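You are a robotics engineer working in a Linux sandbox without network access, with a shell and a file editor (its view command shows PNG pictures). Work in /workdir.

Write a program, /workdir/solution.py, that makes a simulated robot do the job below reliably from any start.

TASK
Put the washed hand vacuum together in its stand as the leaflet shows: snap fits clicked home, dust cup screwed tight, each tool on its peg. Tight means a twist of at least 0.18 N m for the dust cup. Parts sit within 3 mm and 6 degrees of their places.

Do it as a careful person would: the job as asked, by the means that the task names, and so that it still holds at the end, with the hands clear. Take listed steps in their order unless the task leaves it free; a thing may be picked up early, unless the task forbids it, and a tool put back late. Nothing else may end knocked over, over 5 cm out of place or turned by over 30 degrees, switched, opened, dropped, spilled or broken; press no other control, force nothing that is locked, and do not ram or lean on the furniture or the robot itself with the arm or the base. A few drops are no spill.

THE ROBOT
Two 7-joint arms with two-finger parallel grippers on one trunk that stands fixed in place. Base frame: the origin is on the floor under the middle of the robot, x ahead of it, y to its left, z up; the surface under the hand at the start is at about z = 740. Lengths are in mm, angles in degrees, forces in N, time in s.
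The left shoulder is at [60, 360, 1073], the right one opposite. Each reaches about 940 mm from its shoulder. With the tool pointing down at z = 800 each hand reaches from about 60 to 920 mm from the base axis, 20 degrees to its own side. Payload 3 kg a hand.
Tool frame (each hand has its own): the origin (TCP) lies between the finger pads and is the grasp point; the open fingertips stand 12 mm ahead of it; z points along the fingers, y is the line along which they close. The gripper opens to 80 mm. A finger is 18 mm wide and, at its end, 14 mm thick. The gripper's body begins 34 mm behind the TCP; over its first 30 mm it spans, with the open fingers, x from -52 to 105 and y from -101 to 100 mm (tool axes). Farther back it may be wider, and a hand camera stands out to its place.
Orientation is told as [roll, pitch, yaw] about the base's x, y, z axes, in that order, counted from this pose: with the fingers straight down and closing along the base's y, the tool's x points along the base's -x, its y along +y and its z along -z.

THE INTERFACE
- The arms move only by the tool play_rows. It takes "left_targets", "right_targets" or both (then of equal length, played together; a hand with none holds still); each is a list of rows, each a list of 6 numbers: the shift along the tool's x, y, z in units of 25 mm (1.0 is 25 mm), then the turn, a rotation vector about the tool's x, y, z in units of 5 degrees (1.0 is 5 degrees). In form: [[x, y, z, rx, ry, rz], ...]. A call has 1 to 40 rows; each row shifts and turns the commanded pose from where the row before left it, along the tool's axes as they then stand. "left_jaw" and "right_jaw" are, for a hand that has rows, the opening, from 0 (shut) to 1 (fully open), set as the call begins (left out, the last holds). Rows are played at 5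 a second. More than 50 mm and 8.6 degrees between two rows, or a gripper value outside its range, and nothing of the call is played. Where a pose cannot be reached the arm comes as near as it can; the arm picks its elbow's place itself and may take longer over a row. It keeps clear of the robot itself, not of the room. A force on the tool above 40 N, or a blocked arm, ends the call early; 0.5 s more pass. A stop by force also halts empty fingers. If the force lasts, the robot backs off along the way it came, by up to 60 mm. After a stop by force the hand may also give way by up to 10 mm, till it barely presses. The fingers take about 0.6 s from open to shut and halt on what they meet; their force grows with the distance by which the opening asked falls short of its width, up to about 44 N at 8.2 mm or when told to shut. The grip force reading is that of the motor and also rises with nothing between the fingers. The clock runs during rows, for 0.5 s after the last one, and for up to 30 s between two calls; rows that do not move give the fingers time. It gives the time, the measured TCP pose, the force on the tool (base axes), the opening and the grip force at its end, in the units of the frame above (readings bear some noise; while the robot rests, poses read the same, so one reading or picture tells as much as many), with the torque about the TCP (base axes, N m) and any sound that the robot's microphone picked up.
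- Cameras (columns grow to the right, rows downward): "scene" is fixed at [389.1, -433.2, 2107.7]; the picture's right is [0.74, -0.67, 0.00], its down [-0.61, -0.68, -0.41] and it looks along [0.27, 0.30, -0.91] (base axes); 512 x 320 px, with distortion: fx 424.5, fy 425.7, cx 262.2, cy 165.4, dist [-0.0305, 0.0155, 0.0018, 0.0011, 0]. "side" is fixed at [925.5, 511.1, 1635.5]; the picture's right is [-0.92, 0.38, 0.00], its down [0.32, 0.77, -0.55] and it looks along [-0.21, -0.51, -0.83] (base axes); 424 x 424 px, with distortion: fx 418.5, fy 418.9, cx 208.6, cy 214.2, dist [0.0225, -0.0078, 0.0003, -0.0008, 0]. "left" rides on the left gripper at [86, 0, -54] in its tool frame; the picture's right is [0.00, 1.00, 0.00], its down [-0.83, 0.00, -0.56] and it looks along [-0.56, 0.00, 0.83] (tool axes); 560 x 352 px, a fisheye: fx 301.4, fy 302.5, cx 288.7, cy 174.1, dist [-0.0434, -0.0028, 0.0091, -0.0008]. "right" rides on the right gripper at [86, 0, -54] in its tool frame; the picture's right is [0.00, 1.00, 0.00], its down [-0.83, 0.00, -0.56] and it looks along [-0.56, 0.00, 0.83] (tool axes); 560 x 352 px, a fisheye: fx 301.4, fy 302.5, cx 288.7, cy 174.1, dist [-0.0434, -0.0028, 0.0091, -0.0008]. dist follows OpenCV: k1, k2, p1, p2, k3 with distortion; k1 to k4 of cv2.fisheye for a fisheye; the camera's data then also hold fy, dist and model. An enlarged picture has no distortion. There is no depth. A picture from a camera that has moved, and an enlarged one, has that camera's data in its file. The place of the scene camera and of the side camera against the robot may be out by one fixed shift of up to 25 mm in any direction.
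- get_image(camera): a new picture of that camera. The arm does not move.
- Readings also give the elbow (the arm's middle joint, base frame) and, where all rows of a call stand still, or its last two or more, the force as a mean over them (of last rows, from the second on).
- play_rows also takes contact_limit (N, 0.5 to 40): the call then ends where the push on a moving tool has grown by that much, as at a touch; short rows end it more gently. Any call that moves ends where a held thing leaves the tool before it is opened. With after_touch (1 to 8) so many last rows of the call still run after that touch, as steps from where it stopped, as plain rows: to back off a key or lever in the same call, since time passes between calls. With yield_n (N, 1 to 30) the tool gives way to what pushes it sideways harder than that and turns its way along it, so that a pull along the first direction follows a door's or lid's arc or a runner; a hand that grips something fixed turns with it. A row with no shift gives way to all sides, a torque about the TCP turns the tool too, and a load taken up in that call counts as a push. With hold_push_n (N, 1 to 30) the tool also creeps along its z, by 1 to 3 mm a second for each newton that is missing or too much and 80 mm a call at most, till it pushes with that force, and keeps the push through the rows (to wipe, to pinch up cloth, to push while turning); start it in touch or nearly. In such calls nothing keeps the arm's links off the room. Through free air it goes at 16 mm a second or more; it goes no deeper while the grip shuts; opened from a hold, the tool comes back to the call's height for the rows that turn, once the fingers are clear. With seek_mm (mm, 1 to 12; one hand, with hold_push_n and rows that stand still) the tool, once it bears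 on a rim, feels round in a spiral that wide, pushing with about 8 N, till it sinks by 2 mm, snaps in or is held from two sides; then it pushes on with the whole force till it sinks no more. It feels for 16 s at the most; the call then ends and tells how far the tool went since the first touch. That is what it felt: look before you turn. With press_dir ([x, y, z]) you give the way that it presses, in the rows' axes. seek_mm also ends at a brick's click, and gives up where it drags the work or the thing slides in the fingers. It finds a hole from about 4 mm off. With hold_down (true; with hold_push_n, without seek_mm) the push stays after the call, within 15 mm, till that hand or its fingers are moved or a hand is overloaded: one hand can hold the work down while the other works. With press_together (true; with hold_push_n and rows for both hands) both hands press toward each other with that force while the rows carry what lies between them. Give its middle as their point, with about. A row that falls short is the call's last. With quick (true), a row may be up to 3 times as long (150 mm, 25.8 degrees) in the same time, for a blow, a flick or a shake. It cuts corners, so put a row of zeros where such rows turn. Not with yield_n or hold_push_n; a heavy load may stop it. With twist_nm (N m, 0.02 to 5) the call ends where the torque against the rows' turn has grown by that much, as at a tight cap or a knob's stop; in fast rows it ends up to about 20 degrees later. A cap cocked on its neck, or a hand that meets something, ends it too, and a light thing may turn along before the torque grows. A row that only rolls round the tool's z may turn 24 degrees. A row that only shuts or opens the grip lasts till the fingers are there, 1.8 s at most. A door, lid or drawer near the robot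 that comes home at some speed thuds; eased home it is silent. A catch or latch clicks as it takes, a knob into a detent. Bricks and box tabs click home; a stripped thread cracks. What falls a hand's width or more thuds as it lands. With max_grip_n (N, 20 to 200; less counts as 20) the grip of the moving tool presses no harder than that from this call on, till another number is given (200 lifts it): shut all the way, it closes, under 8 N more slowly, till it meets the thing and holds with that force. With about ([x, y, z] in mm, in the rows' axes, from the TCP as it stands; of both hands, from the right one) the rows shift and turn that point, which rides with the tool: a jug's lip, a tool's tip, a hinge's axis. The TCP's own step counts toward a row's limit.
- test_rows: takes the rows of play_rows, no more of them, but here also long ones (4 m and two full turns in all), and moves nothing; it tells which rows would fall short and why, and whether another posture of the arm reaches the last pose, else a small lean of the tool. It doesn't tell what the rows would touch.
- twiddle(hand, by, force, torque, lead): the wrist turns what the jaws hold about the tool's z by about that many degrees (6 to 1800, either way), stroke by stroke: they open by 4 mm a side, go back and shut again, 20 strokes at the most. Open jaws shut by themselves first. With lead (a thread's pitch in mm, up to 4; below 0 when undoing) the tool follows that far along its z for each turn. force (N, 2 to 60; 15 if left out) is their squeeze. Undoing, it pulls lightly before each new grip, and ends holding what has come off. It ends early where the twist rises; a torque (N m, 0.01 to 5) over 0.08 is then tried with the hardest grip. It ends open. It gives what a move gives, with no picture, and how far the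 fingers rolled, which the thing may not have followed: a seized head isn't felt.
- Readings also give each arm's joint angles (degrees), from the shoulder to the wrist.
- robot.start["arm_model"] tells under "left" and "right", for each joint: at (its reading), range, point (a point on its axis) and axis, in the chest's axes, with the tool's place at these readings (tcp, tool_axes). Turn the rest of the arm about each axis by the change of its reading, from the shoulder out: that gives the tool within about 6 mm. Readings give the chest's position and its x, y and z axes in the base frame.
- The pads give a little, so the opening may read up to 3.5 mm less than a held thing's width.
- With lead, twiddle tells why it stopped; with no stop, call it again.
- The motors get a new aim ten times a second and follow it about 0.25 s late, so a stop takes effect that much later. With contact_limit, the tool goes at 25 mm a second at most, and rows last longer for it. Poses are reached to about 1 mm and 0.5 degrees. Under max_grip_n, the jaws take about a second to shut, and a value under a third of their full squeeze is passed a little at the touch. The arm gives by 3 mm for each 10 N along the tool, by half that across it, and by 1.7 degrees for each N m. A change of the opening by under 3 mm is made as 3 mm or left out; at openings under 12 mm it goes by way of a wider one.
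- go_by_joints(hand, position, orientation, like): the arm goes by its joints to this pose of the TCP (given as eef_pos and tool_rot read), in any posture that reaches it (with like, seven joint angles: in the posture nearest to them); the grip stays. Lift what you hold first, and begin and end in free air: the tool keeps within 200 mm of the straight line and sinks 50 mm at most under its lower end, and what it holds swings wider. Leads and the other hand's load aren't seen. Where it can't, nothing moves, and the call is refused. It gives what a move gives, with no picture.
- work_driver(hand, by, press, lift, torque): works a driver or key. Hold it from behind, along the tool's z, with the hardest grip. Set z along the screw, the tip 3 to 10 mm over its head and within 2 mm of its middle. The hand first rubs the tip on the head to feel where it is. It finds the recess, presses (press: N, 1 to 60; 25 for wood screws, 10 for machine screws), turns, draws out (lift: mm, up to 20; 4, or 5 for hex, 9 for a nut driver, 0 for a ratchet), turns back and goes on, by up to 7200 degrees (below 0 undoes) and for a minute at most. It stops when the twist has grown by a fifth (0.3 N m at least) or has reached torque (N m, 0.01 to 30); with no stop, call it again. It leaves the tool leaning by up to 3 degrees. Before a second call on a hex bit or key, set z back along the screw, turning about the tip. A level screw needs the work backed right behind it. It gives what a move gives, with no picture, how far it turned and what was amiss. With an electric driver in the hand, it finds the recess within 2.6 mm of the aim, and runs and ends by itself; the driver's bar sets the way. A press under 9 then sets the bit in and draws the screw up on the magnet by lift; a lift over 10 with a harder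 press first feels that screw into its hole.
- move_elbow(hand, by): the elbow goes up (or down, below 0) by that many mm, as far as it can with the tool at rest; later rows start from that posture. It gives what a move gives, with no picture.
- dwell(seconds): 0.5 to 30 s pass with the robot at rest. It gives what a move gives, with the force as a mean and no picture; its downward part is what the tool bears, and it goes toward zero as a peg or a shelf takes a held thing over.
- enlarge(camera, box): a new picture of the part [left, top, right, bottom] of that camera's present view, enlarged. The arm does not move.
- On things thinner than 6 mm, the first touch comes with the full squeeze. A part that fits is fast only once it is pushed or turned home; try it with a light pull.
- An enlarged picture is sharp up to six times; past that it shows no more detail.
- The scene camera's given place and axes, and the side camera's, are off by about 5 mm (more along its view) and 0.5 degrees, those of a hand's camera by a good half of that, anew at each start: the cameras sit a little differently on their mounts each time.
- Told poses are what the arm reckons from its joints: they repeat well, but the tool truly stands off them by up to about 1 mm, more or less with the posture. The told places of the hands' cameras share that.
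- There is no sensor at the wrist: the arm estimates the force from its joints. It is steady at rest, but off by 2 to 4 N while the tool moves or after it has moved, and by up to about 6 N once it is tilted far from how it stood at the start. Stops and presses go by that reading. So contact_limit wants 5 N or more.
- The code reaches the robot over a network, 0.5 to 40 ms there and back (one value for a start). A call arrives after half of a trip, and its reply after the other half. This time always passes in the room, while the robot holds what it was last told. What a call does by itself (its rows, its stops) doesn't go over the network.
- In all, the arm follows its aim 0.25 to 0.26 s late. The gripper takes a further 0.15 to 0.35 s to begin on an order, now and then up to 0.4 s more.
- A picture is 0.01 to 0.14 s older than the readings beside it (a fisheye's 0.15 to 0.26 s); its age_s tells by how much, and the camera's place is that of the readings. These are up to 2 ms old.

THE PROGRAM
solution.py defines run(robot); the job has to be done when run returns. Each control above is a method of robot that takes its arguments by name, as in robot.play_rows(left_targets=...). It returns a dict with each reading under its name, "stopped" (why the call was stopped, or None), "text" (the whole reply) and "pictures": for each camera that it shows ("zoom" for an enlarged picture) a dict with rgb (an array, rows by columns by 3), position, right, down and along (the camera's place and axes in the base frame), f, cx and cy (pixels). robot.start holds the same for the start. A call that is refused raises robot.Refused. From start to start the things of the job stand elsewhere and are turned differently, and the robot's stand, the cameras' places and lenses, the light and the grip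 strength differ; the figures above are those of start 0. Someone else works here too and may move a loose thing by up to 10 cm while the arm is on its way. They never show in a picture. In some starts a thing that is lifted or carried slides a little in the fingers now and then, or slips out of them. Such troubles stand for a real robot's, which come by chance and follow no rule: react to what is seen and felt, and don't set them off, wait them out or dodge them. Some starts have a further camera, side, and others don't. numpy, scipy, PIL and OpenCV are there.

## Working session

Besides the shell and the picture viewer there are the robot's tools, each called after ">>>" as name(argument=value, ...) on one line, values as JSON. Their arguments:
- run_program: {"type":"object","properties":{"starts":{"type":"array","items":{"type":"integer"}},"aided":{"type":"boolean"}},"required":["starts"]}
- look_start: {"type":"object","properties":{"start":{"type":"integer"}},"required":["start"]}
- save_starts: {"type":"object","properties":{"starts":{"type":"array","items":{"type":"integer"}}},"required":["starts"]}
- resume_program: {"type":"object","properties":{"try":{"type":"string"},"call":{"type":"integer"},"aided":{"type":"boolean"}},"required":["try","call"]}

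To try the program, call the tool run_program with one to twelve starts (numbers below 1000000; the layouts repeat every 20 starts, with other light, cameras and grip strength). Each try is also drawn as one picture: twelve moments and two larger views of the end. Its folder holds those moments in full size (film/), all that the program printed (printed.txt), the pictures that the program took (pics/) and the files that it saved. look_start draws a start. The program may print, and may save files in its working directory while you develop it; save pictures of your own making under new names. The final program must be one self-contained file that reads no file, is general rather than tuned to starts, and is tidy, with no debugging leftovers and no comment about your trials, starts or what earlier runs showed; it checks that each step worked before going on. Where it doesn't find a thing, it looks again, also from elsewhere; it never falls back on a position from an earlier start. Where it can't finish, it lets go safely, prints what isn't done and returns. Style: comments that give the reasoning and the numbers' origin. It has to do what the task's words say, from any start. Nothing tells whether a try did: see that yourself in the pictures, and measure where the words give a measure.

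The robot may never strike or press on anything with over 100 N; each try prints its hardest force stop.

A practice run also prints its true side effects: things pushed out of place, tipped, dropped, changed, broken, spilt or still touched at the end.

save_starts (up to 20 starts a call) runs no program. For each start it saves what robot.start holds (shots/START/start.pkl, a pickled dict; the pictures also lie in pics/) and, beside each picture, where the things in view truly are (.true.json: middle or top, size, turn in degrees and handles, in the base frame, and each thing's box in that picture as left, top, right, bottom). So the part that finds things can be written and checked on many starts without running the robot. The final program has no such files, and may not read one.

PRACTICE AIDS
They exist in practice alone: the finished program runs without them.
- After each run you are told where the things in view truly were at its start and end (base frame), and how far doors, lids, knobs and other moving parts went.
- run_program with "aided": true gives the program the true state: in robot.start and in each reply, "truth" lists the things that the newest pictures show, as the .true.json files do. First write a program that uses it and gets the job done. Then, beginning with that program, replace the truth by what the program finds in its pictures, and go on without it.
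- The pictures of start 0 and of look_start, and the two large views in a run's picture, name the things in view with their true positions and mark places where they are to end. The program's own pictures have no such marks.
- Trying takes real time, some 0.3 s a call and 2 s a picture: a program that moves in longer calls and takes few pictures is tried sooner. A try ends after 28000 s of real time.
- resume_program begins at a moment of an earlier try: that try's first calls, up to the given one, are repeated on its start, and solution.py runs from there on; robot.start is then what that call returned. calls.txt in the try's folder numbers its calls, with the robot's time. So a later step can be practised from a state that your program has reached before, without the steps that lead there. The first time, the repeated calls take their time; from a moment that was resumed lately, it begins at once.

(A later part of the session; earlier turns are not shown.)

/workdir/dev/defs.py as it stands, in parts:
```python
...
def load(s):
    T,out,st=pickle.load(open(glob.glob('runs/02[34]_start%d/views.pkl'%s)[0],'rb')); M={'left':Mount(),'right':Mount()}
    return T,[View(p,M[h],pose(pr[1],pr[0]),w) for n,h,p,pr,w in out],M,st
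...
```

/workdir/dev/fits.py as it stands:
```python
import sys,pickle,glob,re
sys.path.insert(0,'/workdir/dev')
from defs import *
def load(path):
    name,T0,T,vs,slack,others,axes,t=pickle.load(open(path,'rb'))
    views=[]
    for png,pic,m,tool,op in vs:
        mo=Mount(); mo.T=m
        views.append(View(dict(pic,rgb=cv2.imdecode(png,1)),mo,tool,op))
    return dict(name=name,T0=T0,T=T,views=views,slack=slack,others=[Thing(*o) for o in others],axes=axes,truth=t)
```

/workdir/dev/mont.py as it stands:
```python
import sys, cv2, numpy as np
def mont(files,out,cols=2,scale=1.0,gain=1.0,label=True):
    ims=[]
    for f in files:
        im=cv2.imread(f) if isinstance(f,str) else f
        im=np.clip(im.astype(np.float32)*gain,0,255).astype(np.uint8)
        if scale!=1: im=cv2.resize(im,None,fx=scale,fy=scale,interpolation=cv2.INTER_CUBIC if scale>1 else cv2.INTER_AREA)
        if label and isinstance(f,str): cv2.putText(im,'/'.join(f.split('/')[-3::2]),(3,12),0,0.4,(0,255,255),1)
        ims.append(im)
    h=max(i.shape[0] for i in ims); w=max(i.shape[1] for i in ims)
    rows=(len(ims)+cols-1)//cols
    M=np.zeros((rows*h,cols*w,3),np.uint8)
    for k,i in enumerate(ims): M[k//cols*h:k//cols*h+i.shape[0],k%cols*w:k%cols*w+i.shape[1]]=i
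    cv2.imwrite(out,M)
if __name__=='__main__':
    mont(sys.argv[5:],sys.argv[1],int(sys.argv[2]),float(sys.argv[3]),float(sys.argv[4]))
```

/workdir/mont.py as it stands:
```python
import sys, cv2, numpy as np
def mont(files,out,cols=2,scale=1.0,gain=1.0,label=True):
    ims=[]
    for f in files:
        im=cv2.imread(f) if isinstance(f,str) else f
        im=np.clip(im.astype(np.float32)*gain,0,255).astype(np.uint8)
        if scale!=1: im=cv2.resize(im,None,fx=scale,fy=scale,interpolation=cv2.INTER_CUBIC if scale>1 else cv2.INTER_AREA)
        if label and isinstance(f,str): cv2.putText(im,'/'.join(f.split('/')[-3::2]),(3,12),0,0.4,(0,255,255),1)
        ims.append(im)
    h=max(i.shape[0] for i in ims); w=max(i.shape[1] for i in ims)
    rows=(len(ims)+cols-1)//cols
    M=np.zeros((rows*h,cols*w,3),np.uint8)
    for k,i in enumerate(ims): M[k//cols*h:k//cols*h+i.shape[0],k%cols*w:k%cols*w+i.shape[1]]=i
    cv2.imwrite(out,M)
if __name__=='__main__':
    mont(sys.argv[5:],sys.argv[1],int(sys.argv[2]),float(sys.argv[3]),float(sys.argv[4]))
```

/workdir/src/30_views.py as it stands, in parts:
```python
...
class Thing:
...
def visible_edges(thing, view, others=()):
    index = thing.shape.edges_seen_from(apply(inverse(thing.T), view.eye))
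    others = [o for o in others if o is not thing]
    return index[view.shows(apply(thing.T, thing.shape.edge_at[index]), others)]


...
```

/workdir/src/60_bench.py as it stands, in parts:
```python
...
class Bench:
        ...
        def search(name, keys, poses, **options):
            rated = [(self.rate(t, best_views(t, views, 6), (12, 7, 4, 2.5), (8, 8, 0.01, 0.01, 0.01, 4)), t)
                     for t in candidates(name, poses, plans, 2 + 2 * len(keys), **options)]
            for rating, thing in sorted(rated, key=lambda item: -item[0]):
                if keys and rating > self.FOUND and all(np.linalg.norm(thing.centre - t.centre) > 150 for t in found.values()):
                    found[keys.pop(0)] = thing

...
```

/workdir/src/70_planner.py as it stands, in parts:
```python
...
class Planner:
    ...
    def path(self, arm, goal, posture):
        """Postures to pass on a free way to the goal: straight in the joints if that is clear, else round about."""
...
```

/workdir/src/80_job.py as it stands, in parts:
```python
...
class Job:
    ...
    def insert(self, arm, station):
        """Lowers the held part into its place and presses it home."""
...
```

View /tmp/m.jpg

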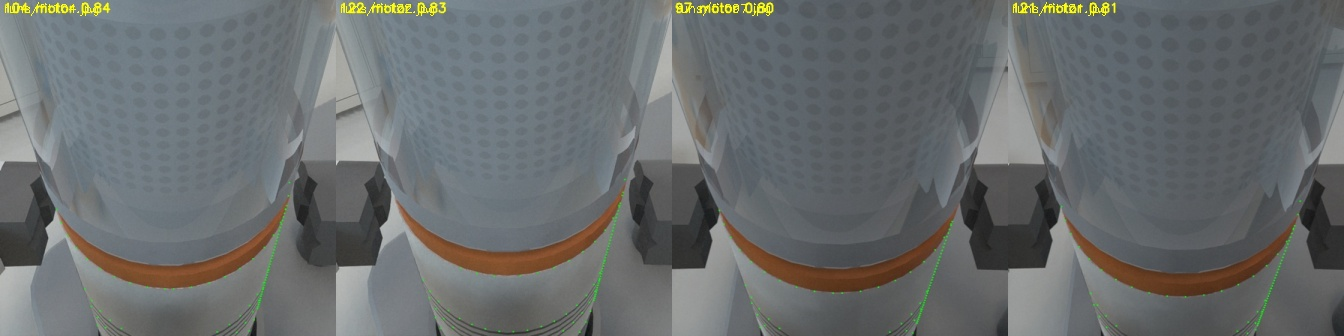

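```bash
cd /workdir && export OMP_NUM_THREADS=1 OPENBLAS_NUM_THREADS=1; cat dev/defs.py; python - <<'E'
import sys; sys.path.insert(0,'dev')
from fits import *
for p in ['034_start13/fit104','034_start13/fit122','034_start13/fit128','034_start13/fit129','034_start23/fit097','034_start23/fit129','034_start23/fit130']:
    d=load('runs/'+p+'.pkl'); t=Thing(d['name'],d['T']); v=d['views'][-1]
    print(p,len(visible_edges(t,v,d['others'])),len(visible_edges(Thing(d['name'],d['T0']),v,d['others'])),[(o.name,np.round(o.centre,1).tolist()) for o in d['others'] if o.name in('ring','cup','battery')])
E
grep -h "map stand" runs/03[34]_*/log.txt | cut -c1-100; grep -n -B6 -A6 "REFUSED" runs/034_start8/log.txt | cut -c1-330
```

```text
import sys,pickle,time,glob; sys.path.insert(0,'dev')
from mont import mont
for f in sorted(glob.glob('src/[1-9]*.py')): exec(compile(open(f).read(),f,'exec'))
NAMES={'battery pack':'battery','motor unit':'motor','sealing ring':'ring','pleated filter':'filter','foam sleeve':'foam','mesh strainer':'strainer','dust cup':'cup','nose cone':'cone','extension tube':'tube','crevice nozzle':'crevice','dusting brush':'brush','mattress nozzle':'mattress','vacuum stand':'stand','vacuum parts tray':'tray','nozzle tray':'tray'}
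def draw(view,things,others=(),gain=1.0,col=(0,255,0),im=None,r=7):
    if im is None: im=(255*(view.rgb[...,::-1]/255.)**.8).astype(np.uint8).copy()
    for t in things:
        i=visible_edges(t,view,[*things,*others])
        for u,v in view.pixels(apply(t.T,t.shape.edge_at[i])): cv2.circle(im,(int(round(u*16)),int(round(v*16))),r,col,-1,cv2.LINE_AA,4)
    return im
def load(s):
    T,out,st=pickle.load(open(glob.glob('runs/02[34]_start%d/views.pkl'%s)[0],'rb')); M={'left':Mount(),'right':Mount()}
    return T,[View(p,M[h],pose(pr[1],pr[0]),w) for n,h,p,pr,w in out],M,st
class FakeRobot:
    def __init__(s,st): s.start=st
    class Refused(Exception): pass
034_start13/fit104 165 180 [('battery', [729.9, 64.3, 794.0]), ('ring', [729.9, 64.3, 875.5]), ('cup', [729.3, 64.5, 918.0])]
034_start13/fit122 168 183 [('battery', [728.2, 65.6, 794.0]), ('ring', [728.2, 65.6, 875.5]), ('cup', [728.7, 64.9, 918.0])]
034_start13/fit128 174 186 [('battery', [728.1, 65.6, 794.0]), ('ring', [728.1, 65.6, 875.5]), ('cup', [729.1, 64.7, 918.0])]
034_start13/fit129 216 216 [('battery', [728.1, 65.6, 794.0]), ('ring', [728.1, 65.6, 875.5]), ('cup', [729.1, 64.7, 918.0])]
034_start23/fit097 149 149 [('battery', [778.6, 65.6, 793.3]), ('ring', [778.7, 65.4, 874.8]), ('cup', [776.8, 65.3, 917.3])]
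034_start23/fit129 155 173 [('battery', [778.2, 66.2, 794.0]), ('ring', [778.2, 66.2, 875.5]), ('cup', [778.1, 65.3, 918.0])]
034_start23/fit130 212 213 [('battery', [778.2, 66.2, 794.0]), ('ring', [778.2, 66.2, 875.5]), ('cup', [778.1, 65.3, 918.0])]
   map stand [777.2, -28.1, 763.0] 0 [-0.8, 1.9, -0.0]
   map stand [777.4, -28.1, 763.0] 0 [-0.6, 1.9, -0.0]
   map stand [777.4, -28.1, 763.0] 0 [-0.6, 1.9, 0.0]
   map stand [777.2, -28.0, 763.0] 0 [-0.8, 2.0, 0.0]
   map stand [777.3, -27.9, 763.0] 0 [-0.7, 2.1, 0.0]
   map stand [777.4, -27.9, 763.0] 0 [-0.6, 2.1, 0.0]
   map stand [777.3, -28.0, 763.0] 0 [-0.7, 2.0, 0.0]
   map stand [777.2, -28.1, 763.0] 0 [-0.8, 1.9, 0.0]
   map stand [777.2, -27.8, 763.0] 0 [-0.8, 2.2, 0.0]
   map stand [777.2, -28.1, 763.0] 0 [-0.8, 1.9, 0.0]
   map stand [778.4, -29.6, 763.0] 0 [0.4, 0.4, 0.0]
   map stand [778.5, -29.4, 763.0] 0 [0.5, 0.6, 0.0]
   map stand [778.5, -29.1, 763.0] 0 [0.5, 0.9, 0.0]
   map stand [778.7, -29.2, 763.0] 0 [0.7, 0.8, 0.0]
   map stand [778.4, -29.3, 763.0] 0 [0.4, 0.7, 0.0]
   map stand [778.6, -29.4, 763.0] 0 [0.6, 0.6, 0.0]
   map stand [778.5, -29.4, 763.0] 0 [0.5, 0.6, 0.0]
   map stand [778.5, -29.3, 763.0] 0 [0.5, 0.7, 0.0]
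   map stand [778.7, -29.3, 763.0] 0 [0.7, 0.7, 0.0]
   map stand [778.7, -29.5, 763.0] 0 [0.7, 0.5, 0.0]
   map stand [778.6, -29.8, 763.0] 0 [0.6, 0.2, -0.0]
   map stand [778.5, -29.2, 763.0] 0 [0.5, 0.8, 0.0]
   map stand [778.4, -29.6, 763.0] 0 [1.4, 0.4, 0.0]
   map stand [778.2, -29.6, 763.0] 0 [1.2, 0.4, 0.0]
   map stand [778.4, -29.7, 763.0] 0 [1.4, 0.3, 0.0]
   map stand [778.4, -29.6, 763.0] 0 [1.4, 0.4, 0.0]
   map stand [778.3, -29.8, 763.0] 0 [1.3, 0.2, 0.0]
   map stand [778.3, -29.7, 763.0] 0 [1.3, 0.3, 0.0]
   map stand [778.2, -29.4, 763.0] 0 [1.2, 0.6, 0.0]
   map stand [778.4, -29.6, 763.0] 0 [1.4, 0.4, 0.0]
   map stand [728.6, -80.0, 763.0] 0 [0.6, 0.0, 0.0]
   map stand [729.2, -79.8, 763.0] 0 [1.2, 0.2, 0.0]
   map stand [678.1, -79.4, 763.0] 0 [0.1, 0.6, 0.0]
   map stand [678.0, 19.7, 763.0] 0 [-0.0, -0.3, 0.0]
   map stand [678.0, 19.7, 763.0] 0 [0.0, -0.3, 0.0]
   map stand [777.8, 19.8, 763.0] 0 [-0.2, -0.2, -0.0]
   map stand [777.9, 20.0, 763.0] 0 [-0.1, 0.0, 0.0]
   map stand [678.4, -129.8, 763.0] 0 [0.4, 0.2, 0.0]
   map stand [678.3, -129.7, 763.0] 0 [0.3, 0.3, 0.0]
   map stand [678.2, -129.9, 763.0] 0 [0.2, 0.1, 0.0]
   map stand [678.4, -129.8, 763.0] 0 [0.4, 0.2, 0.0]
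   map stand [678.3, -129.9, 763.0] 0 [0.3, 0.1, 0.0]
   map stand [677.6, 20.0, 763.0] 0 [-0.4, 0.0, -0.0]
   map stand [677.7, 20.2, 763.0] 0 [-0.3, 0.2, 0.0]
   map stand [677.6, 19.9, 763.0] 0 [0.6, -0.1, 0.0]
   map stand [727.8, -29.5, 763.0] 0 [-0.2, 0.5, -0.0]
   map stand [727.8, -29.5, 763.0] 0 [-0.2, 0.5, 0.0]
   map stand [728.1, -29.4, 763.0] 0 [0.1, 0.6, 0.0]
   map stand [728.3, -29.4, 763.0] 0 [0.3, 0.6, 0.0]
   map stand [728.1, -29.5, 763.0] 0 [0.1, 0.5, -0.0]
   map stand [728.1, -29.4, 763.0] 0 [0.1, 0.6, 0.0]
   map stand [728.0, -29.4, 763.0] 0 [-0.0, 0.6, 0.0]
   map stand [778.1, 19.3, 763.0] 0 [0.1, -0.7, 0.0]
   map stand [778.0, -29.0, 763.0] 0 [-0.0, 1.0, -0.0]
   map stand [778.1, -29.2, 763.0] 0 [0.1, 0.8, 0.0]
   map stand [778.2, -29.0, 763.0] 0 [0.2, 1.0, 0.0]
   map stand [778.2, -28.8, 763.0] 0 [0.2, 1.2, 0.0]
   map stand [778.2, -28.8, 763.0] 0 [0.2, 1.2, 0.0]
   map stand [778.2, -28.8, 763.0] 0 [0.2, 1.2, 0.0]
   map stand [777.9, -28.9, 763.0] 0 [-0.1, 1.1, 0.0]
   map stand [728.1, -129.2, 763.0] 0 [0.1, 0.8, -0.0]
   map stand [728.1, -129.1, 763.0] 0 [0.1, 0.9, 0.0]
442-373 play l n3 [560.4, 540.1, 1020.0] [-0.2, 0.0, 0.0] F [0.6, 1.1, -2.3] Tz -0.2 w 80.0 0.1 
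443-375 go_b l n0 [671.7, 556.6, 1032.4] [1.2, 1.0, -22.8] F [1.8, 0.8, -1.8] Tz 0.0 w 80.0 0.0 
444-376 go_b l n0 [760.2, 560.0, 1020.1] [-0.2, 0.1, -45.0] F [-1.1, -0.7, -0.9] Tz -0.05 w 80.0 0.0 
445-377 play l n3 [759.9, 559.8, 1020.1] [-0.1, 0.1, -45.0] F [0.0, -1.6, -0.5] Tz -0.07 w 80.0 0.0 
446-379 go_b l n0 [780.1, 299.6, 1020.1] [0.0, 0.1, -20.2] F [0.9, -1.2, -0.5] Tz -0.17 w 80.0 0.1 
447-380 play l n3 [780.1, 299.8, 1020.1] [0.0, 0.1, -20.2] F [0.9, -1.2, -0.4] Tz -0.17 w 80.0 0.0 
448:382 go_by_joints REFUSED go_by_joints was refused: it found no way there; nothing moved {'hand': 'left', 'position': [770.0, 90.0, 1020.0], 'orientation': [-0.0, -0.0, 29.999999999999996], 'like': [23.04595198557058, 44.19968406787831, -3.6726202000593013, 60.20790652625029, 2.6473652408411343, 75.65356708816965, 49.72427027
449-!! TROUBLE in survey go_by_joints was refused: it found no way there; nothing moved
450->> recover cpu 107
451-383 play l n4 [780.1, 299.8, 1020.1] [0.0, 0.1, -20.2] F [1.0, -1.2, -0.5] Tz -0.17 w 80.0 0.0 
452-384 go_b l n0 [680.2, 362.4, 1078.9] [0.6, 0.2, -13.0] F [2.0, -0.3, -0.4] Tz -0.06 w 80.0 0.0 
453-385 go_b l n0 [553.3, 403.8, 1092.8] [0.6, 0.0, -6.3] F [0.6, -1.0, -2.2] Tz 0.06 w 80.0 0.0 
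454-386 go_b l n0 [419.9, 419.7, 1060.2] [-0.3, 0.0, 0.2] F [0.8, 1.9, 0.3] Tz -0.14 w 80.0 0.1 
```

```bash
cd /workdir && grep -n -B2 "REFUSED" runs/034_start11/log.txt | cut -c1-380; grep -n -B12 "no camera" runs/034_start8/log.txt | cut -c1-200 | head -40; grep -n "map cup\|fit.* cup" runs/034_start8/log.txt | cut -c1-200 | head -30
```

```text
1011-896 go_b l n0 [703.4, 451.8, 1174.2] [1.0, -8.9, 79.0] F [1.0, -0.6, 1.3] Tz 0.12 w 80.1 0.1 
1012-897 go_b l n0 [664.0, 218.0, 1090.5] [0.2, -3.1, 62.0] F [1.3, -3.4, 0.8] Tz -0.19 w 80.1 0.0 
1013:898 go_by_joints REFUSED go_by_joints was refused: it found no way there; nothing moved {'hand': 'left', 'position': [520.0, 20.0, 1020.0], 'orientation': [-0.0, -0.0, 45.00000000000001], 'like': [22.006610904812412, 7.358066158794459, 14.919548704123278, 117.35238266207193, -2.285624728923785, 55.55392382745224, 83.07072577615986]}
--
1335-1216 go_b l n0 [780.3, 300.1, 1020.3] [0.2, 0.0, -20.0] F [1.6, -2.6, 0.4] Tz -0.24 w 80.1 0.1 
1336-1217 play l n3 [780.2, 299.9, 1020.3] [0.1, 0.0, -20.1] F [1.3, -1.7, 0.2] Tz -0.16 w 80.1 0.1 
1337:1219 go_by_joints REFUSED go_by_joints was refused: it found no way there; nothing moved {'hand': 'left', 'position': [770.0, 90.0, 1020.0], 'orientation': [-0.0, -0.0, 29.999999999999996], 'like': [23.04376487547908, 44.180423536758845, -3.662409873132515, 60.231119105377736, 2.6433917617412517, 75.65331419623143, 49.724466813380126]}
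--
1716-1598 go_b l n0 [779.6, 299.8, 1020.3] [0.0, 0.1, -20.0] F [1.1, -1.3, 0.2] Tz -0.1 w 80.1 0.1 
1717-1599 play l n3 [779.6, 300.0, 1020.2] [0.0, 0.1, -20.1] F [1.1, -1.4, 0.0] Tz -0.09 w 80.1 0.0 
1718:1601 go_by_joints REFUSED go_by_joints was refused: it found no way there; nothing moved {'hand': 'left', 'position': [770.0, 90.0, 1020.0], 'orientation': [-0.0, -0.0, 29.999999999999996], 'like': [23.04376487547908, 44.180423536758845, -3.662409873132515, 60.231119105377736, 2.6433917617412517, 75.65331419623143, 49.724466813380126]}
--
1852-1740 go_b l n0 [702.3, 455.0, 1175.8] [0.8, -8.9, 79.2] F [2.5, -1.1, 0.1] Tz 0.17 w 80.1 0.0 
1853-1741 go_b l n0 [663.9, 216.3, 1089.4] [0.6, -3.1, 62.1] F [0.1, -0.5, -0.1] Tz -0.05 w 80.1 0.0 
1854:1742 go_by_joints REFUSED go_by_joints was refused: it found no way there; nothing moved {'hand': 'left', 'position': [520.0, 20.0, 1020.0], 'orientation': [-0.0, -0.0, 45.00000000000001], 'like': [22.006610904812412, 7.358066158794459, 14.919548704123278, 117.35238266207193, -2.285624728923785, 55.55392382745224, 83.07072577615986]}
497-439 go_b r n0 [579.7, -349.8, 1020.7] [0.0, -0.1, 0.2] F [-0.4, -0.5, 0.2] Tz -0.01 w 80.0 0.0  [9.0, -0.0, -9.0, -0.0, -0.0, -0.0, 0.0]
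498-440 play r n3 [579.9, -349.4, 1020.4] [0.0, 0.0, 0.0] F [-0.6, -0.7, -0.5] Tz 0.02 w 80.0 0.1 
499-442 go_b r n0 [501.4, -390.6, 1050.5] [1.1, 0.0, 0.0] F [0.8, -0.7, -0.6] Tz 0.07 w 80.0 0.1 
500-443 go_b r n0 [419.7, -420.1, 1060.6] [0.1, 0.0, 0.1] F [1.3, 0.0, -0.1] Tz -0.01 w 80.0 0.1 
501-444 play r n3 [420.0, -420.3, 1059.9] [0.1, 0.1, 0.1] F [1.0, -0.1, 0.0] Tz 0.04 w 80.0 0.0 
502->> search cpu 117
503-445 go_b l n0 [536.6, 455.6, 1095.1] [-0.8, 0.0, 1.5] F [0.4, 0.3, -3.1] Tz -0.09 w 80.0 0.1 
504-446 go_b l n0 [649.3, 490.5, 1090.6] [-0.7, 0.0, 2.0] F [-0.3, 0.9, -2.5] Tz -0.02 w 80.0 0.2 
505-447 go_b l n0 [745.6, 520.7, 1047.7] [-0.4, -0.1, 1.9] F [-0.3, 1.0, -2.8] Tz -0.02 w 80.0 0.1 
506-448 go_b l n0 [812.6, 539.2, 974.3] [0.2, 0.1, 0.2] F [-0.1, -0.1, -2.6] Tz -0.09 w 80.0 0.1 
507-449 play l n3 [812.5, 539.0, 974.8] [0.2, 0.0, 0.2] F [-0.5, -0.7, -2.0] Tz -0.08 w 80.0 0.0 
508-   fit 94 cup share 0.41 at [914.9, 532.6, 767.1] tilt 96.5 moved [3.8, -6.2, 1.1] 10.1 deg | truth [827.0, -417.0, 773.0] 96 err [87.9, 949.6, -5.9]
509:!! TROUBLE in search no camera can get near the cup
510:!! TROUBLE in survey no camera can get near the cup
56:   fit 3 cup share 0.70 at [773.4, -400.3, 770.3] tilt 90.3 moved [0.2, 1.3, -0.5] 0.4 deg | truth [773.0, -402.0, 770.0] 90 err [0.4, 1.7, 0.3]
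92:   map cup [773.4, -400.3, 770.3] 90 [0.4, 1.7, 0.3]
346:   fit 78 cup share 0.55 at [772.8, -401.8, 770.8] tilt 91.3 moved [-0.6, -1.6, 0.4] 1.6 deg | truth [773.0, -402.0, 770.0] 90 err [-0.2, 0.2, 0.8]
348:   fit 79 cup share 0.54 at [773.2, -402.2, 771.0] tilt 90.7 moved [0.4, -0.3, 0.2] 1.0 deg | truth [773.0, -402.0, 770.0] 90 err [0.2, -0.2, 1.0]
349:   fit 80 cup share 0.52 at [773.0, -402.0, 771.0] tilt 91.0 moved [-0.2, 0.2, -0.0] 1.0 deg | truth [773.0, -402.0, 770.0] 90 err [0.0, -0.0, 1.0]
410:   fit 81 cup share 0.13 at [956.9, 536.8, 764.7] tilt 89.6 moved [-0.2, -0.3, -0.0] 0.4 deg | truth [827.0, -417.0, 773.0] 96 err [129.9, 953.8, -8.3]
413:   fit 82 cup share 0.08 at [912.4, 533.9, 764.8] tilt 90.3 moved [-0.3, -0.1, -0.0] 0.6 deg | truth [827.0, -417.0, 773.0] 96 err [85.4, 950.9, -8.2]
416:   fit 83 cup share 0.10 at [913.2, 534.0, 764.8] tilt 90.7 moved [0.0, 0.1, -0.0] 0.5 deg | truth [827.0, -417.0, 773.0] 96 err [86.2, 951.0, -8.2]
427:   fit 84 cup share 0.22 at [728.9, -33.9, 916.1] tilt 2.1 moved [-0.1, 0.4, -1.9] 2.0 deg | truth [827.0, -417.0, 773.0] 96 err [-98.1, 383.1, 143.1]
428:   fit 85 cup share 0.21 at [729.6, -34.6, 931.6] tilt 3.3 moved [0.6, -0.3, 2.3] 3.3 deg | truth [827.0, -417.0, 773.0] 96 err [-97.4, 382.4, 158.6]
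429:   fit 86 cup share 0.19 at [729.1, -34.3, 941.1] tilt 1.0 moved [0.1, -0.0, 0.5] 1.0 deg | truth [827.0, -417.0, 773.0] 96 err [-97.9, 382.7, 168.1]
430:   fit 87 cup share 0.23 at [729.9, -35.6, 953.6] tilt 3.2 moved [0.8, -1.3, 1.8] 3.2 deg | truth [827.0, -417.0, 773.0] 96 err [-97.1, 381.4, 180.6]
431:   fit 88 cup share 0.19 at [729.0, -34.2, 962.8] tilt 0.7 moved [-0.0, 0.0, -0.3] 0.7 deg | truth [827.0, -417.0, 773.0] 96 err [-98.0, 382.8, 189.8]
435:   fit 89 cup share 0.19 at [729.0, -34.2, 917.0] tilt 0.2 moved [-0.0, 0.1, -1.0] 0.2 deg | truth [827.0, -417.0, 773.0] 96 err [-98.0, 382.8, 144.0]
436:   fit 90 cup share 0.23 at [729.2, -34.8, 930.5] tilt 2.4 moved [0.1, -0.5, 1.2] 2.4 deg | truth [827.0, -417.0, 773.0] 96 err [-97.8, 382.2, 157.5]
437:   fit 91 cup share 0.28 at [729.4, -34.1, 941.2] tilt 2.2 moved [0.3, 0.2, 0.6] 2.2 deg | truth [827.0, -417.0, 773.0] 96 err [-97.6, 382.9, 168.2]
438:   fit 92 cup share 0.30 at [729.1, -34.2, 952.2] tilt 0.6 moved [0.0, 0.1, 0.4] 0.6 deg | truth [827.0, -417.0, 773.0] 96 err [-97.9, 382.8, 179.2]
439:   fit 93 cup share 0.28 at [729.1, -34.2, 962.6] tilt 1.4 moved [0.0, 0.1, -0.5] 1.3 deg | truth [827.0, -417.0, 773.0] 96 err [-97.9, 382.8, 189.6]
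508:   fit 94 cup share 0.41 at [914.9, 532.6, 767.1] tilt 96.5 moved [3.8, -6.2, 1.1] 10.1 deg | truth [827.0, -417.0, 773.0] 96 err [87.9, 949.6, -5.9]
566:   fit 95 cup share 0.15 at [908.1, 538.4, 764.2] tilt 95.8 moved [-7.8, -4.1, -0.6] 7.1 deg | truth [827.0, -417.0, 773.0] 96 err [81.1, 955.4, -8.8]
576:   fit 96 cup share 0.42 at [836.0, -414.3, 774.2] tilt 84.1 moved [0.3, 0.1, -0.1] 2.3 deg | truth [827.0, -417.0, 773.0] 96 err [9.0, 2.7, 1.2]
586:   fit 97 cup share 0.22 at [896.5, 542.7, 764.1] tilt 93.9 moved [1.6, 6.4, -0.9] 7.1 deg | truth [827.0, -417.0, 773.0] 96 err [69.5, 959.7, -8.9]
597:   fit 98 cup share 0.37 at [726.9, -30.1, 898.8] tilt 5.6 moved [-1.5, 4.1, -19.3] 5.7 deg | truth [827.0, -417.0, 773.0] 96 err [-100.1, 386.9, 125.8]
598:   fit 99 cup share 0.17 at [728.3, -34.3, 928.3] tilt 1.5 moved [-0.1, -0.2, -1.0] 1.5 deg | truth [827.0, -417.0, 773.0] 96 err [-98.7, 382.7, 155.3]
599:   fit 100 cup share 0.22 at [728.2, -33.7, 942.3] tilt 1.8 moved [-0.2, 0.4, 1.7] 1.8 deg | truth [827.0, -417.0, 773.0] 96 err [-98.8, 383.3, 169.3]
600:   fit 101 cup share 0.25 at [728.3, -34.2, 952.0] tilt 0.0 moved [-0.0, -0.0, 0.2] 0.0 deg | truth [827.0, -417.0, 773.0] 96 err [-98.7, 382.8, 179.0]
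601:   fit 102 cup share 0.24 at [728.4, -34.1, 963.3] tilt 0.2 moved [-0.0, 0.0, 0.3] 0.2 deg | truth [827.0, -417.0, 773.0] 96 err [-98.6, 382.9, 190.3]
604:   fit 103 cup share 0.18 at [728.2, -34.1, 918.4] tilt 0.9 moved [-0.2, -0.0, 0.3] 0.8 deg | truth [827.0, -417.0, 773.0] 96 err [-98.8, 382.9, 145.4]
605:   fit 104 cup share 0.16 at [728.5, -34.2, 929.9] tilt 1.0 moved [0.1, -0.1, 0.6] 1.0 deg | truth [827.0, -417.0, 773.0] 96 err [-98.5, 382.8, 156.9]
606:   fit 105 cup share 0.17 at [728.6, -33.9, 941.2] tilt 3.7 moved [0.2, 0.3, 0.7] 3.7 deg | truth [827.0, -417.0, 773.0] 96 err [-98.4, 383.1, 168.2]
```

```bash
cd /workdir && grep -n "fit.* cone" runs/034_start11/log.txt | cut -c1-170 | awk '$6>0.4' | head -40; grep -h "fit.* cone" runs/03[34]_*/log.txt | python -c "
import sys,re
import numpy as np
ok=[]
for l in sys.stdin:
    m=re.search(r'share (\S+) at \[(.*?)\].*err \[(.*?)\]',l)
    if m:
        e=np.linalg.norm(eval(m.group(3))); z=eval(m.group(2))[2]
        if e<4 and z<800: ok.append(float(m.group(1)))
print(np.sort(ok))
"; head -5 runs/034_start11/calls.txt | cut -c1-300
```

```text
51:   fit 1 cone share 0.76 at [737.4, -462.7, 765.6] tilt 0.0 moved [0.8, 0.6, 0.2] 0.0 deg | truth [736.0, -463.0, 765.0] 0 err [1.4, 0.3, 0.6]
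456:   fit 94 cone share 0.81 at [736.7, -462.5, 765.6] tilt 0.1 moved [-0.7, 0.2, 0.0] 0.0 deg | truth [736.0, -463.0, 765.0] 0 err [0.7, 0.5, 0.6]
458:   fit 95 cone share 0.81 at [736.5, -462.5, 766.3] tilt 0.0 moved [-0.2, 0.0, 0.7] 0.0 deg | truth [736.0, -463.0, 765.0] 0 err [0.5, 0.5, 1.3]
459:   fit 96 cone share 0.81 at [736.5, -462.5, 766.3] tilt 0.0 moved [-0.0, -0.0, -0.0] 0.0 deg | truth [736.0, -463.0, 765.0] 0 err [0.5, 0.5, 1.3]
464:   fit 97 cone share 0.71 at [736.2, -461.8, 895.9] tilt 0.1 moved [-0.1, 0.6, 0.1] 0.2 deg | truth [736.0, -462.0, 895.0] 0 err [0.2, 0.2, 0.9]
468:   fit 98 cone share 0.58 at [678.5, -35.6, 1009.4] tilt 0.4 moved [-0.2, 0.1, 0.3] 0.3 deg | truth [679.0, -36.0, 1008.0] 0 err [-0.5, 0.4, 1.4]
472:   fit 100 cone share 0.60 at [678.1, -34.4, 976.9] tilt 0.2 moved [0.2, -0.3, -0.3] 0.0 deg | truth [678.0, -34.0, 976.0] 0 err [0.1, -0.4, 0.9]
487:   fit 102 cone share 0.64 at [677.9, -34.4, 961.4] tilt 0.0 moved [-0.4, 0.1, 0.3] 0.1 deg | truth [678.0, -35.0, 960.0] 0 err [-0.1, 0.6, 1.4]
488:   fit 103 cone share 0.64 at [677.8, -34.5, 961.5] tilt 0.1 moved [-0.5, 0.0, -9.6] 0.1 deg | truth [678.0, -35.0, 960.0] 0 err [-0.2, 0.5, 1.5]
559:   fit 107 cone share 0.62 at [677.3, -34.0, 961.5] tilt 0.2 moved [6.4, 0.8, 1.5] 0.2 deg | truth [678.0, -35.0, 960.0] 0 err [-0.7, 1.0, 1.5]
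560:   fit 108 cone share 0.62 at [677.3, -34.0, 961.6] tilt 0.2 moved [6.4, 0.7, -8.4] 0.2 deg | truth [678.0, -35.0, 960.0] 0 err [-0.7, 1.0, 1.6]
564:   fit 109 cone share 0.67 at [678.8, -34.3, 961.5] tilt 0.2 moved [7.8, 0.4, 1.5] 0.2 deg | truth [678.0, -35.0, 960.0] 0 err [0.8, 0.7, 1.5]
565:   fit 110 cone share 0.67 at [678.8, -34.3, 961.5] tilt 0.2 moved [7.8, 0.4, -8.5] 0.2 deg | truth [678.0, -35.0, 960.0] 0 err [0.8, 0.7, 1.5]
585:   fit 111 cone share 0.63 at [677.8, -34.2, 961.8] tilt 0.2 moved [6.9, 0.6, 1.8] 0.2 deg | truth [678.0, -35.0, 960.0] 0 err [-0.2, 0.8, 1.8]
586:   fit 112 cone share 0.63 at [677.8, -34.2, 961.8] tilt 0.2 moved [6.8, 0.5, -8.2] 0.2 deg | truth [678.0, -35.0, 960.0] 0 err [-0.2, 0.8, 1.8]
590:   fit 113 cone share 0.70 at [677.9, -34.9, 960.9] tilt 0.2 moved [7.0, -0.1, 0.9] 0.2 deg | truth [678.0, -35.0, 960.0] 0 err [-0.1, 0.1, 0.9]
611:   fit 115 cone share 0.63 at [678.0, -34.1, 961.5] tilt 0.1 moved [7.0, 0.6, 1.5] 0.1 deg | truth [679.0, -34.0, 960.0] 0 err [-1.0, -0.1, 1.5]
612:   fit 116 cone share 0.62 at [677.9, -34.1, 961.6] tilt 0.1 moved [7.0, 0.6, -8.4] 0.2 deg | truth [679.0, -34.0, 960.0] 0 err [-1.1, -0.1, 1.6]
617:   fit 117 cone share 0.62 at [678.9, -35.7, 960.6] tilt 0.2 moved [8.0, -0.9, 0.6] 0.2 deg | truth [679.0, -34.0, 960.0] 0 err [-0.1, -1.7, 0.6]
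644:   fit 119 cone share 0.65 at [678.7, -34.1, 960.9] tilt 0.1 moved [0.3, 0.8, 0.3] 0.1 deg | truth [679.0, -34.0, 960.0] 0 err [-0.3, -0.1, 0.9]
646:   fit 120 cone share 0.65 at [678.4, -34.3, 960.9] tilt 0.1 moved [-0.2, -0.1, 0.0] 0.0 deg | truth [679.0, -34.0, 960.0] 0 err [-0.6, -0.3, 0.9]
647:   fit 121 cone share 0.64 at [678.5, -34.2, 960.9] tilt 0.1 moved [0.1, 0.1, -0.0] 0.0 deg | truth [679.0, -34.0, 960.0] 0 err [-0.5, -0.2, 0.9]
652:   fit 122 cone share 0.62 at [678.2, -34.1, 1009.0] tilt 0.4 moved [-0.8, 0.3, 0.3] 0.6 deg | truth [678.0, -34.0, 1008.0] 0 err [0.2, -0.1, 1.0]
656:   fit 123 cone share 0.61 at [671.2, -35.1, 1008.0] tilt 0.1 moved [0.2, 0.0, -0.2] 0.1 deg | truth [671.0, -35.0, 1007.0] 0 err [0.2, -0.1, 1.0]
665:   fit 125 cone share 0.62 at [678.5, -34.1, 1009.3] tilt 0.2 moved [-0.2, 0.1, 0.3] 0.2 deg | truth [679.0, -35.0, 1008.0] 0 err [-0.5, 0.9, 1.3]
722:   fit 126 cone share 0.51 at [833.5, -53.5, 759.8] tilt 113.4 moved [-0.7, 0.8, 0.0] 0.8 deg | truth [679.0, -35.0, 960.0] 0 err [154.5, -18.5, -200.2]
810:   fit 142 cone share 0.60 at [929.8, -360.8, 758.7] tilt 126.9 moved [5.2, 0.9, 0.3] 8.9 deg | truth [678.0, -35.0, 960.0] 0 err [251.8, -325.8, -201.3]
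883:   fit 143 cone share 0.43 at [830.9, -363.5, 758.8] tilt 121.6 moved [-4.7, -3.1, -0.0] 4.8 deg | truth [678.0, -35.0, 960.0] 0 err [152.9, -328.5, -201.2]
960:   fit 146 cone share 0.47 at [831.1, -369.9, 754.8] tilt 127.3 moved [-4.8, -2.1, -0.3] 10.8 deg | truth [678.0, -35.0, 960.0] 0 err [153.1, -334.9, -205.2]
1070:   fit 160 cone share 0.41 at [831.1, -362.7, 758.5] tilt 120.4 moved [-4.7, -3.0, -0.2] 3.5 deg | truth [678.0, -35.0, 960.0] 0 err [153.1, -327.7, -201.5]
1183:   fit 176 cone share 0.47 at [929.5, -358.2, 759.1] tilt 126.7 moved [2.7, 0.5, -0.1] 11.5 deg | truth [678.0, -35.0, 960.0] 0 err [251.5, -323.2, -200.9]
1408:   fit 195 cone share 0.44 at [841.7, -64.1, 759.1] tilt 113.5 moved [1.5, 1.5, -0.0] 3.6 deg | truth [678.0, -35.0, 960.0] 0 err [163.7, -29.1, -200.9]
1549:   fit 214 cone share 0.42 at [848.0, -377.2, 758.1] tilt 100.9 moved [-1.6, -2.3, -0.2] 17.6 deg | truth [431.0, -149.0, 764.0] 90 err [417.0, -228.2, -5.9]
[0.52 0.62 0.67 0.7  0.7  0.7  0.71 0.71 0.71 0.71 0.71 0.72 0.72 0.72
 0.72 0.72 0.73 0.73 0.73 0.73 0.73 0.73 0.73 0.74 0.74 0.74 0.74 0.74
 0.74 0.74 0.75 0.75 0.75 0.75 0.75 0.75 0.75 0.75 0.75 0.75 0.75 0.76
 0.76 0.76 0.76 0.76 0.76 0.76 0.76 0.77 0.77 0.77 0.77 0.77 0.77 0.77
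 0.77 0.77 0.77 0.77 0.77 0.77 0.77 0.77 0.77 0.77 0.77 0.78 0.78 0.78
 0.78 0.78 0.78 0.78 0.78 0.78 0.78 0.78 0.78 0.79 0.79 0.79 0.79 0.79
 0.79 0.79 0.8  0.81 0.81 0.81 0.81 0.81 0.82 0.82 0.82 0.83]
1 1.4 s go_by_joints
2 2.5 s play_rows
3 3.9 s play_rows
4 5.8 s go_by_joints
5 6.9 s go_by_joints
```

```bash
cd /workdir && python - <<'E'
import pickle,glob,numpy as np
st=pickle.load(open(sorted(glob.glob('shots/*/start.pkl'))[0],'rb'))
for s in('left','right'):
    m=st['arm_model'][s]
    for k in('at','range','point','axis'): print(s,k,np.round(m[k],2).tolist())
E
cat dev/exp.py | head -30; cat dev/resume.py
```

```text
left at [6.38, -0.29, 2.14, 127.55, 0.01, 52.77, 8.52]
left range [[-164.0, 164.0], [-99.0, 99.0], [-164.0, 164.0], [6.0, 174.0], [-164.0, 164.0], [-33.0, 179.0], [-209.0, 119.0]]
left point [[60.0, 360.0, 0.0], [60.0, 360.0, 0.0], [58.4, 360.2, 316.0], [140.0, 348.0, 316.4], [491.7, 295.3, 149.6], [491.7, 295.3, 149.6], [578.6, 282.3, 42.6]]
left axis [[0.0, 0.0, -1.0], [0.11, 0.99, 0.0], [0.0, -0.0, -1.0], [0.15, 0.99, 0.0], [-0.79, 0.12, 0.61], [0.15, 0.99, 0.0], [0.0, -0.0, 1.0]]
right at [9.37, 8.83, 4.54, 119.53, -0.83, 51.74, 14.33]
right range [[-164.0, 164.0], [-99.0, 99.0], [-164.0, 164.0], [6.0, 174.0], [-164.0, 164.0], [-33.0, 179.0], [-209.0, 119.0]]
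right point [[60.0, -360.0, 0.0], [60.0, -360.0, 0.0], [107.8, -352.1, 312.3], [187.0, -332.4, 299.6], [528.6, -246.0, 126.2], [528.6, -246.0, 126.2], [613.7, -224.2, 19.1]]
right axis [[0.0, 0.0, 1.0], [-0.16, 0.99, 0.0], [0.15, 0.02, 0.99], [-0.24, 0.97, 0.01], [0.76, 0.2, -0.62], [-0.25, 0.97, 0.0], [-0.0, 0.0, -1.0]]

def run(robot):
    job=prep(robot,'031_start2/state0269.pkl')
    del job.bench.things['strainer']
    job.recover()
    for _ in range(3):
        try:
            job.work(); print('done'); return
        except Trouble as t:
            print(t); job.recover()

import pickle as _pk2
def prep(robot,state=None):
    old=_pk2.load(open('/workdir/shots/9/start.pkl','rb'))
    st=dict(robot.start)
    for k in ('arm_model','chest axes','chest position'): st.setdefault(k,old[k])
    st['pictures']={h:robot.get_image(camera=h)['pictures'][h] for h in('left','right')}
    robot.start=st
    job=Job(robot)
    if state:
        n,things,seated,mounts,tight=_pk2.load(open('/workdir/runs/'+state,'rb'))
        job.bench.things={k:Thing(*v) for k,v in things.items()}; job.bench.seated=list(seated); job.tight,job.bench.screwed,job.link.sounds=tight; job.begun=bool(seated)
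        for a,m in zip(job.arms,mounts): a.mount.T=m
    return job
```

```bash
cd /workdir && ls shots | tr '\n' ' '; python dev/mont.py /tmp/m.jpg 3 1 1 shots/{0,3,8,11,15,18}/pics/000_scene.png; cat shots/8/pics/000_scene.true.json | python -c "
import json,sys
for t in json.load(sys.stdin): print({k:v for k,v in t.items() if k in('name','centre','top','size','turn')})" 2>&1 | head -30
```

```text
0 1 10 11 12 13 14 15 16 17 18 19 2 3 4 5 6 7 8 9 Traceback (most recent call last):
  File "<string>", line 3, in <module>
    for t in json.load(sys.stdin): print({k:v for k,v in t.items() if k in('name','centre','top','size','turn')})
                                                         ^^^^^^^
AttributeError: 'str' object has no attribute 'items'
```

View /tmp/m.jpg

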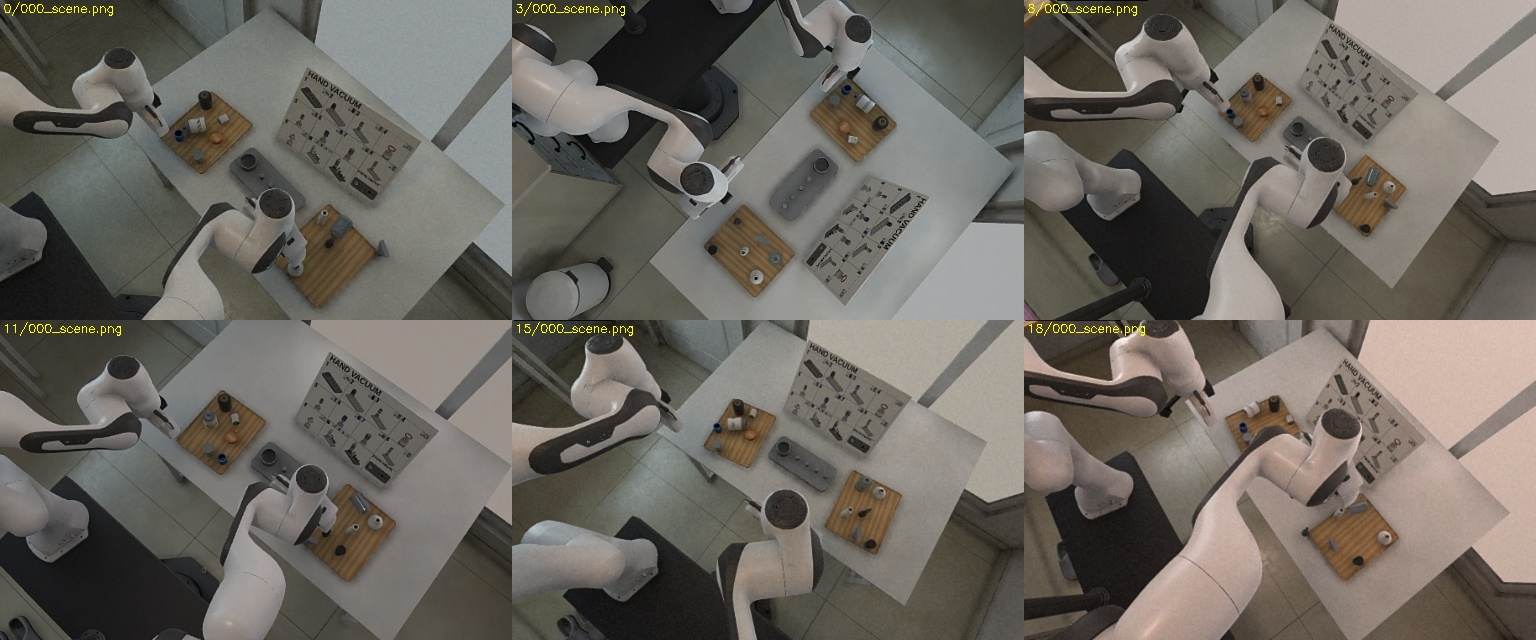

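```bash
cd /workdir && for r in runs/03[0-4]_*; do echo -n "$r: "; grep -o "heard:.*" $r/log.txt | sed 's/heard: //; s/\[.*//' | tr '\n' ' '; echo; done; grep -h -B4 "TROUBLE in \(take\|insert\|put_down\).*\(slipped\|as it should\)" runs/03*/log.txt | cut -c1-190
```

```text
runs/030_start0: snap snap 
runs/030_start9: snap snap snap 
runs/031_start0: snap snap 
runs/031_start1: snap snap snap 
runs/031_start2: snap snap thud 
runs/032_start2: snap 
runs/033_start0: snap snap 
runs/033_start3: snap snap 
runs/033_start4: snap snap 
runs/033_start5: snap snap snap 
runs/033_start6: snap snap snap 
runs/033_start7: snap snap snap 
runs/034_start10: snap snap snap 
runs/034_start11: snap snap snap pop thud, thud 
runs/034_start12: snap snap thud  snap thud 
runs/034_start13: snap snap snap 
runs/034_start14: snap snap snap 
runs/034_start23: snap snap snap 
runs/034_start8: snap snap thud snap 
277 play l n10 [564.2, 348.7, 786.6] [0.0, -0.2, -0.1] F [1.1, -0.1, 0.7] Tz 0.21 w 48.3 0.1 
278 play l n4 [564.2, 348.7, 786.6] [0.0, -0.2, -0.1] F [1.6, 0.2, 0.8] Tz 0.21 w 38.6 31.5 
279 play l n10 [563.9, 348.9, 800.5] [0.0, -0.2, -0.1] F [1.5, 1.3, -0.9] Tz 0.18 w 38.6 31.2 
280 play l n9 [563.6, 348.8, 916.3] [0.0, -0.2, -0.1] F [1.9, 1.6, -0.8] Tz 0.17 w 0.0 24.5 stopped in row 9 (left hand): the held thing left the tool; the commanded pose is now the measured
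!! TROUBLE in take the strainer slipped out of the fingers
--
411 play r n10 [538.2, -326.0, 809.1] [-0.2, -0.1, -78.3] F [-0.3, 1.0, 0.7] Tz 0.03 w 25.2 0.1 
412 play r n4 [538.4, -326.0, 809.1] [0.0, -0.1, -78.3] F [0.4, 0.9, 0.9] Tz 0.02 w 15.0 26.6 
413 play r n10 [537.8, -326.1, 822.9] [-0.1, -0.1, -78.3] F [0.8, 2.2, -1.3] Tz -0.02 w 15.0 26.9 
414 play r n9 [538.0, -325.8, 926.8] [0.0, -0.1, -78.3] F [-1.5, 1.3, -0.7] Tz -0.02 w 0.0 20.7 stopped in row 6 (right hand): the held thing left the tool; the commanded pose is now the mea
!! TROUBLE in take the mattress slipped out of the fingers
--
284 play r n9 [746.8, -220.2, 932.4] [0.1, -0.1, 14.9] F [2.2, 0.2, -1.0] Tz -0.06 w 47.3 33.2 
   fit 79 cup share 0.84 at [746.6, -219.5, 912.5] tilt 0.2 moved [-0.3, 0.6, 0.1] 0.4 deg | truth [747.0, -220.0, 912.0] 0 err [-0.4, 0.5, 0.5]
>> insert right cpu 59
286 go_b r n0 [755.0, -129.8, 956.1] [0.0, 0.5, 19.6] F [2.6, 1.3, 0.3] Tz -0.09 w 0.0 25.8 stopped (right hand): the held thing left the tool; the commanded pose is now the measured one hea
!! TROUBLE in insert the cup slipped out of the fingers
--
560 play r n10 [585.9, -282.2, 821.6] [0.0, 0.2, 60.3] F [1.6, 1.7, 0.6] Tz 0.14 w 21.2 0.0 
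561 play r n4 [586.0, -282.1, 821.8] [0.1, 0.0, 60.2] F [0.1, 0.8, -0.1] Tz 0.06 w 12.5 33.0 
562 play r n10 [585.5, -282.4, 835.6] [0.1, 0.0, 60.2] F [1.5, -0.6, 0.5] Tz 0.0 w 12.5 32.7 
563 play r n9 [585.3, -282.7, 951.5] [0.1, 0.0, 60.2] F [0.9, 0.6, 0.2] Tz 0.06 w 0.0 23.8 stopped in row 8 (right hand): the held thing left the tool; the commanded pose is now the measured
!! TROUBLE in take the crevice slipped out of the fingers
--
358 play r n10 [829.8, -264.7, 775.3] [-13.2, -0.4, 105.5] F [0.3, -0.4, 0.4] Tz 0.02 w 59.0 0.0 
359 play r n4 [829.8, -264.7, 775.2] [-13.2, -0.4, 105.4] F [0.4, -0.3, 0.5] Tz 0.01 w 47.0 26.4 
360 play r n10 [830.0, -264.2, 788.8] [-13.2, -0.4, 105.4] F [-1.4, 0.1, -0.8] Tz -0.11 w 47.0 27.3 
361 play r n9 [830.3, -264.9, 869.4] [-13.5, -0.8, 105.5] F [-1.3, -0.7, 0.1] Tz -0.11 w 41.8 0.1 stopped in row 5 (right hand): the held thing left the tool; the commanded pose is now the m
!! TROUBLE in take the cup slipped out of the fingers
--
283 play r n10 [788.5, -396.5, 777.2] [4.6, 11.3, -161.4] F [0.0, 0.2, -1.0] Tz 0.05 w 58.9 0.2 
284 play r n4 [788.6, -396.5, 776.9] [4.7, 10.9, -161.4] F [0.8, 0.3, -0.3] Tz 0.0 w 47.7 30.1 
285 play r n10 [789.1, -397.0, 791.2] [4.7, 10.9, -161.4] F [-0.7, 0.1, 0.0] Tz -0.14 w 47.7 30.3 
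286 play r n9 [788.6, -396.9, 906.8] [4.7, 10.9, -161.4] F [0.4, -1.2, -0.7] Tz 0.05 w 27.7 0.0 stopped in row 9 (right hand): the held thing left the tool; the commanded pose is now the mea
!! TROUBLE in take the cup slipped out of the fingers
```

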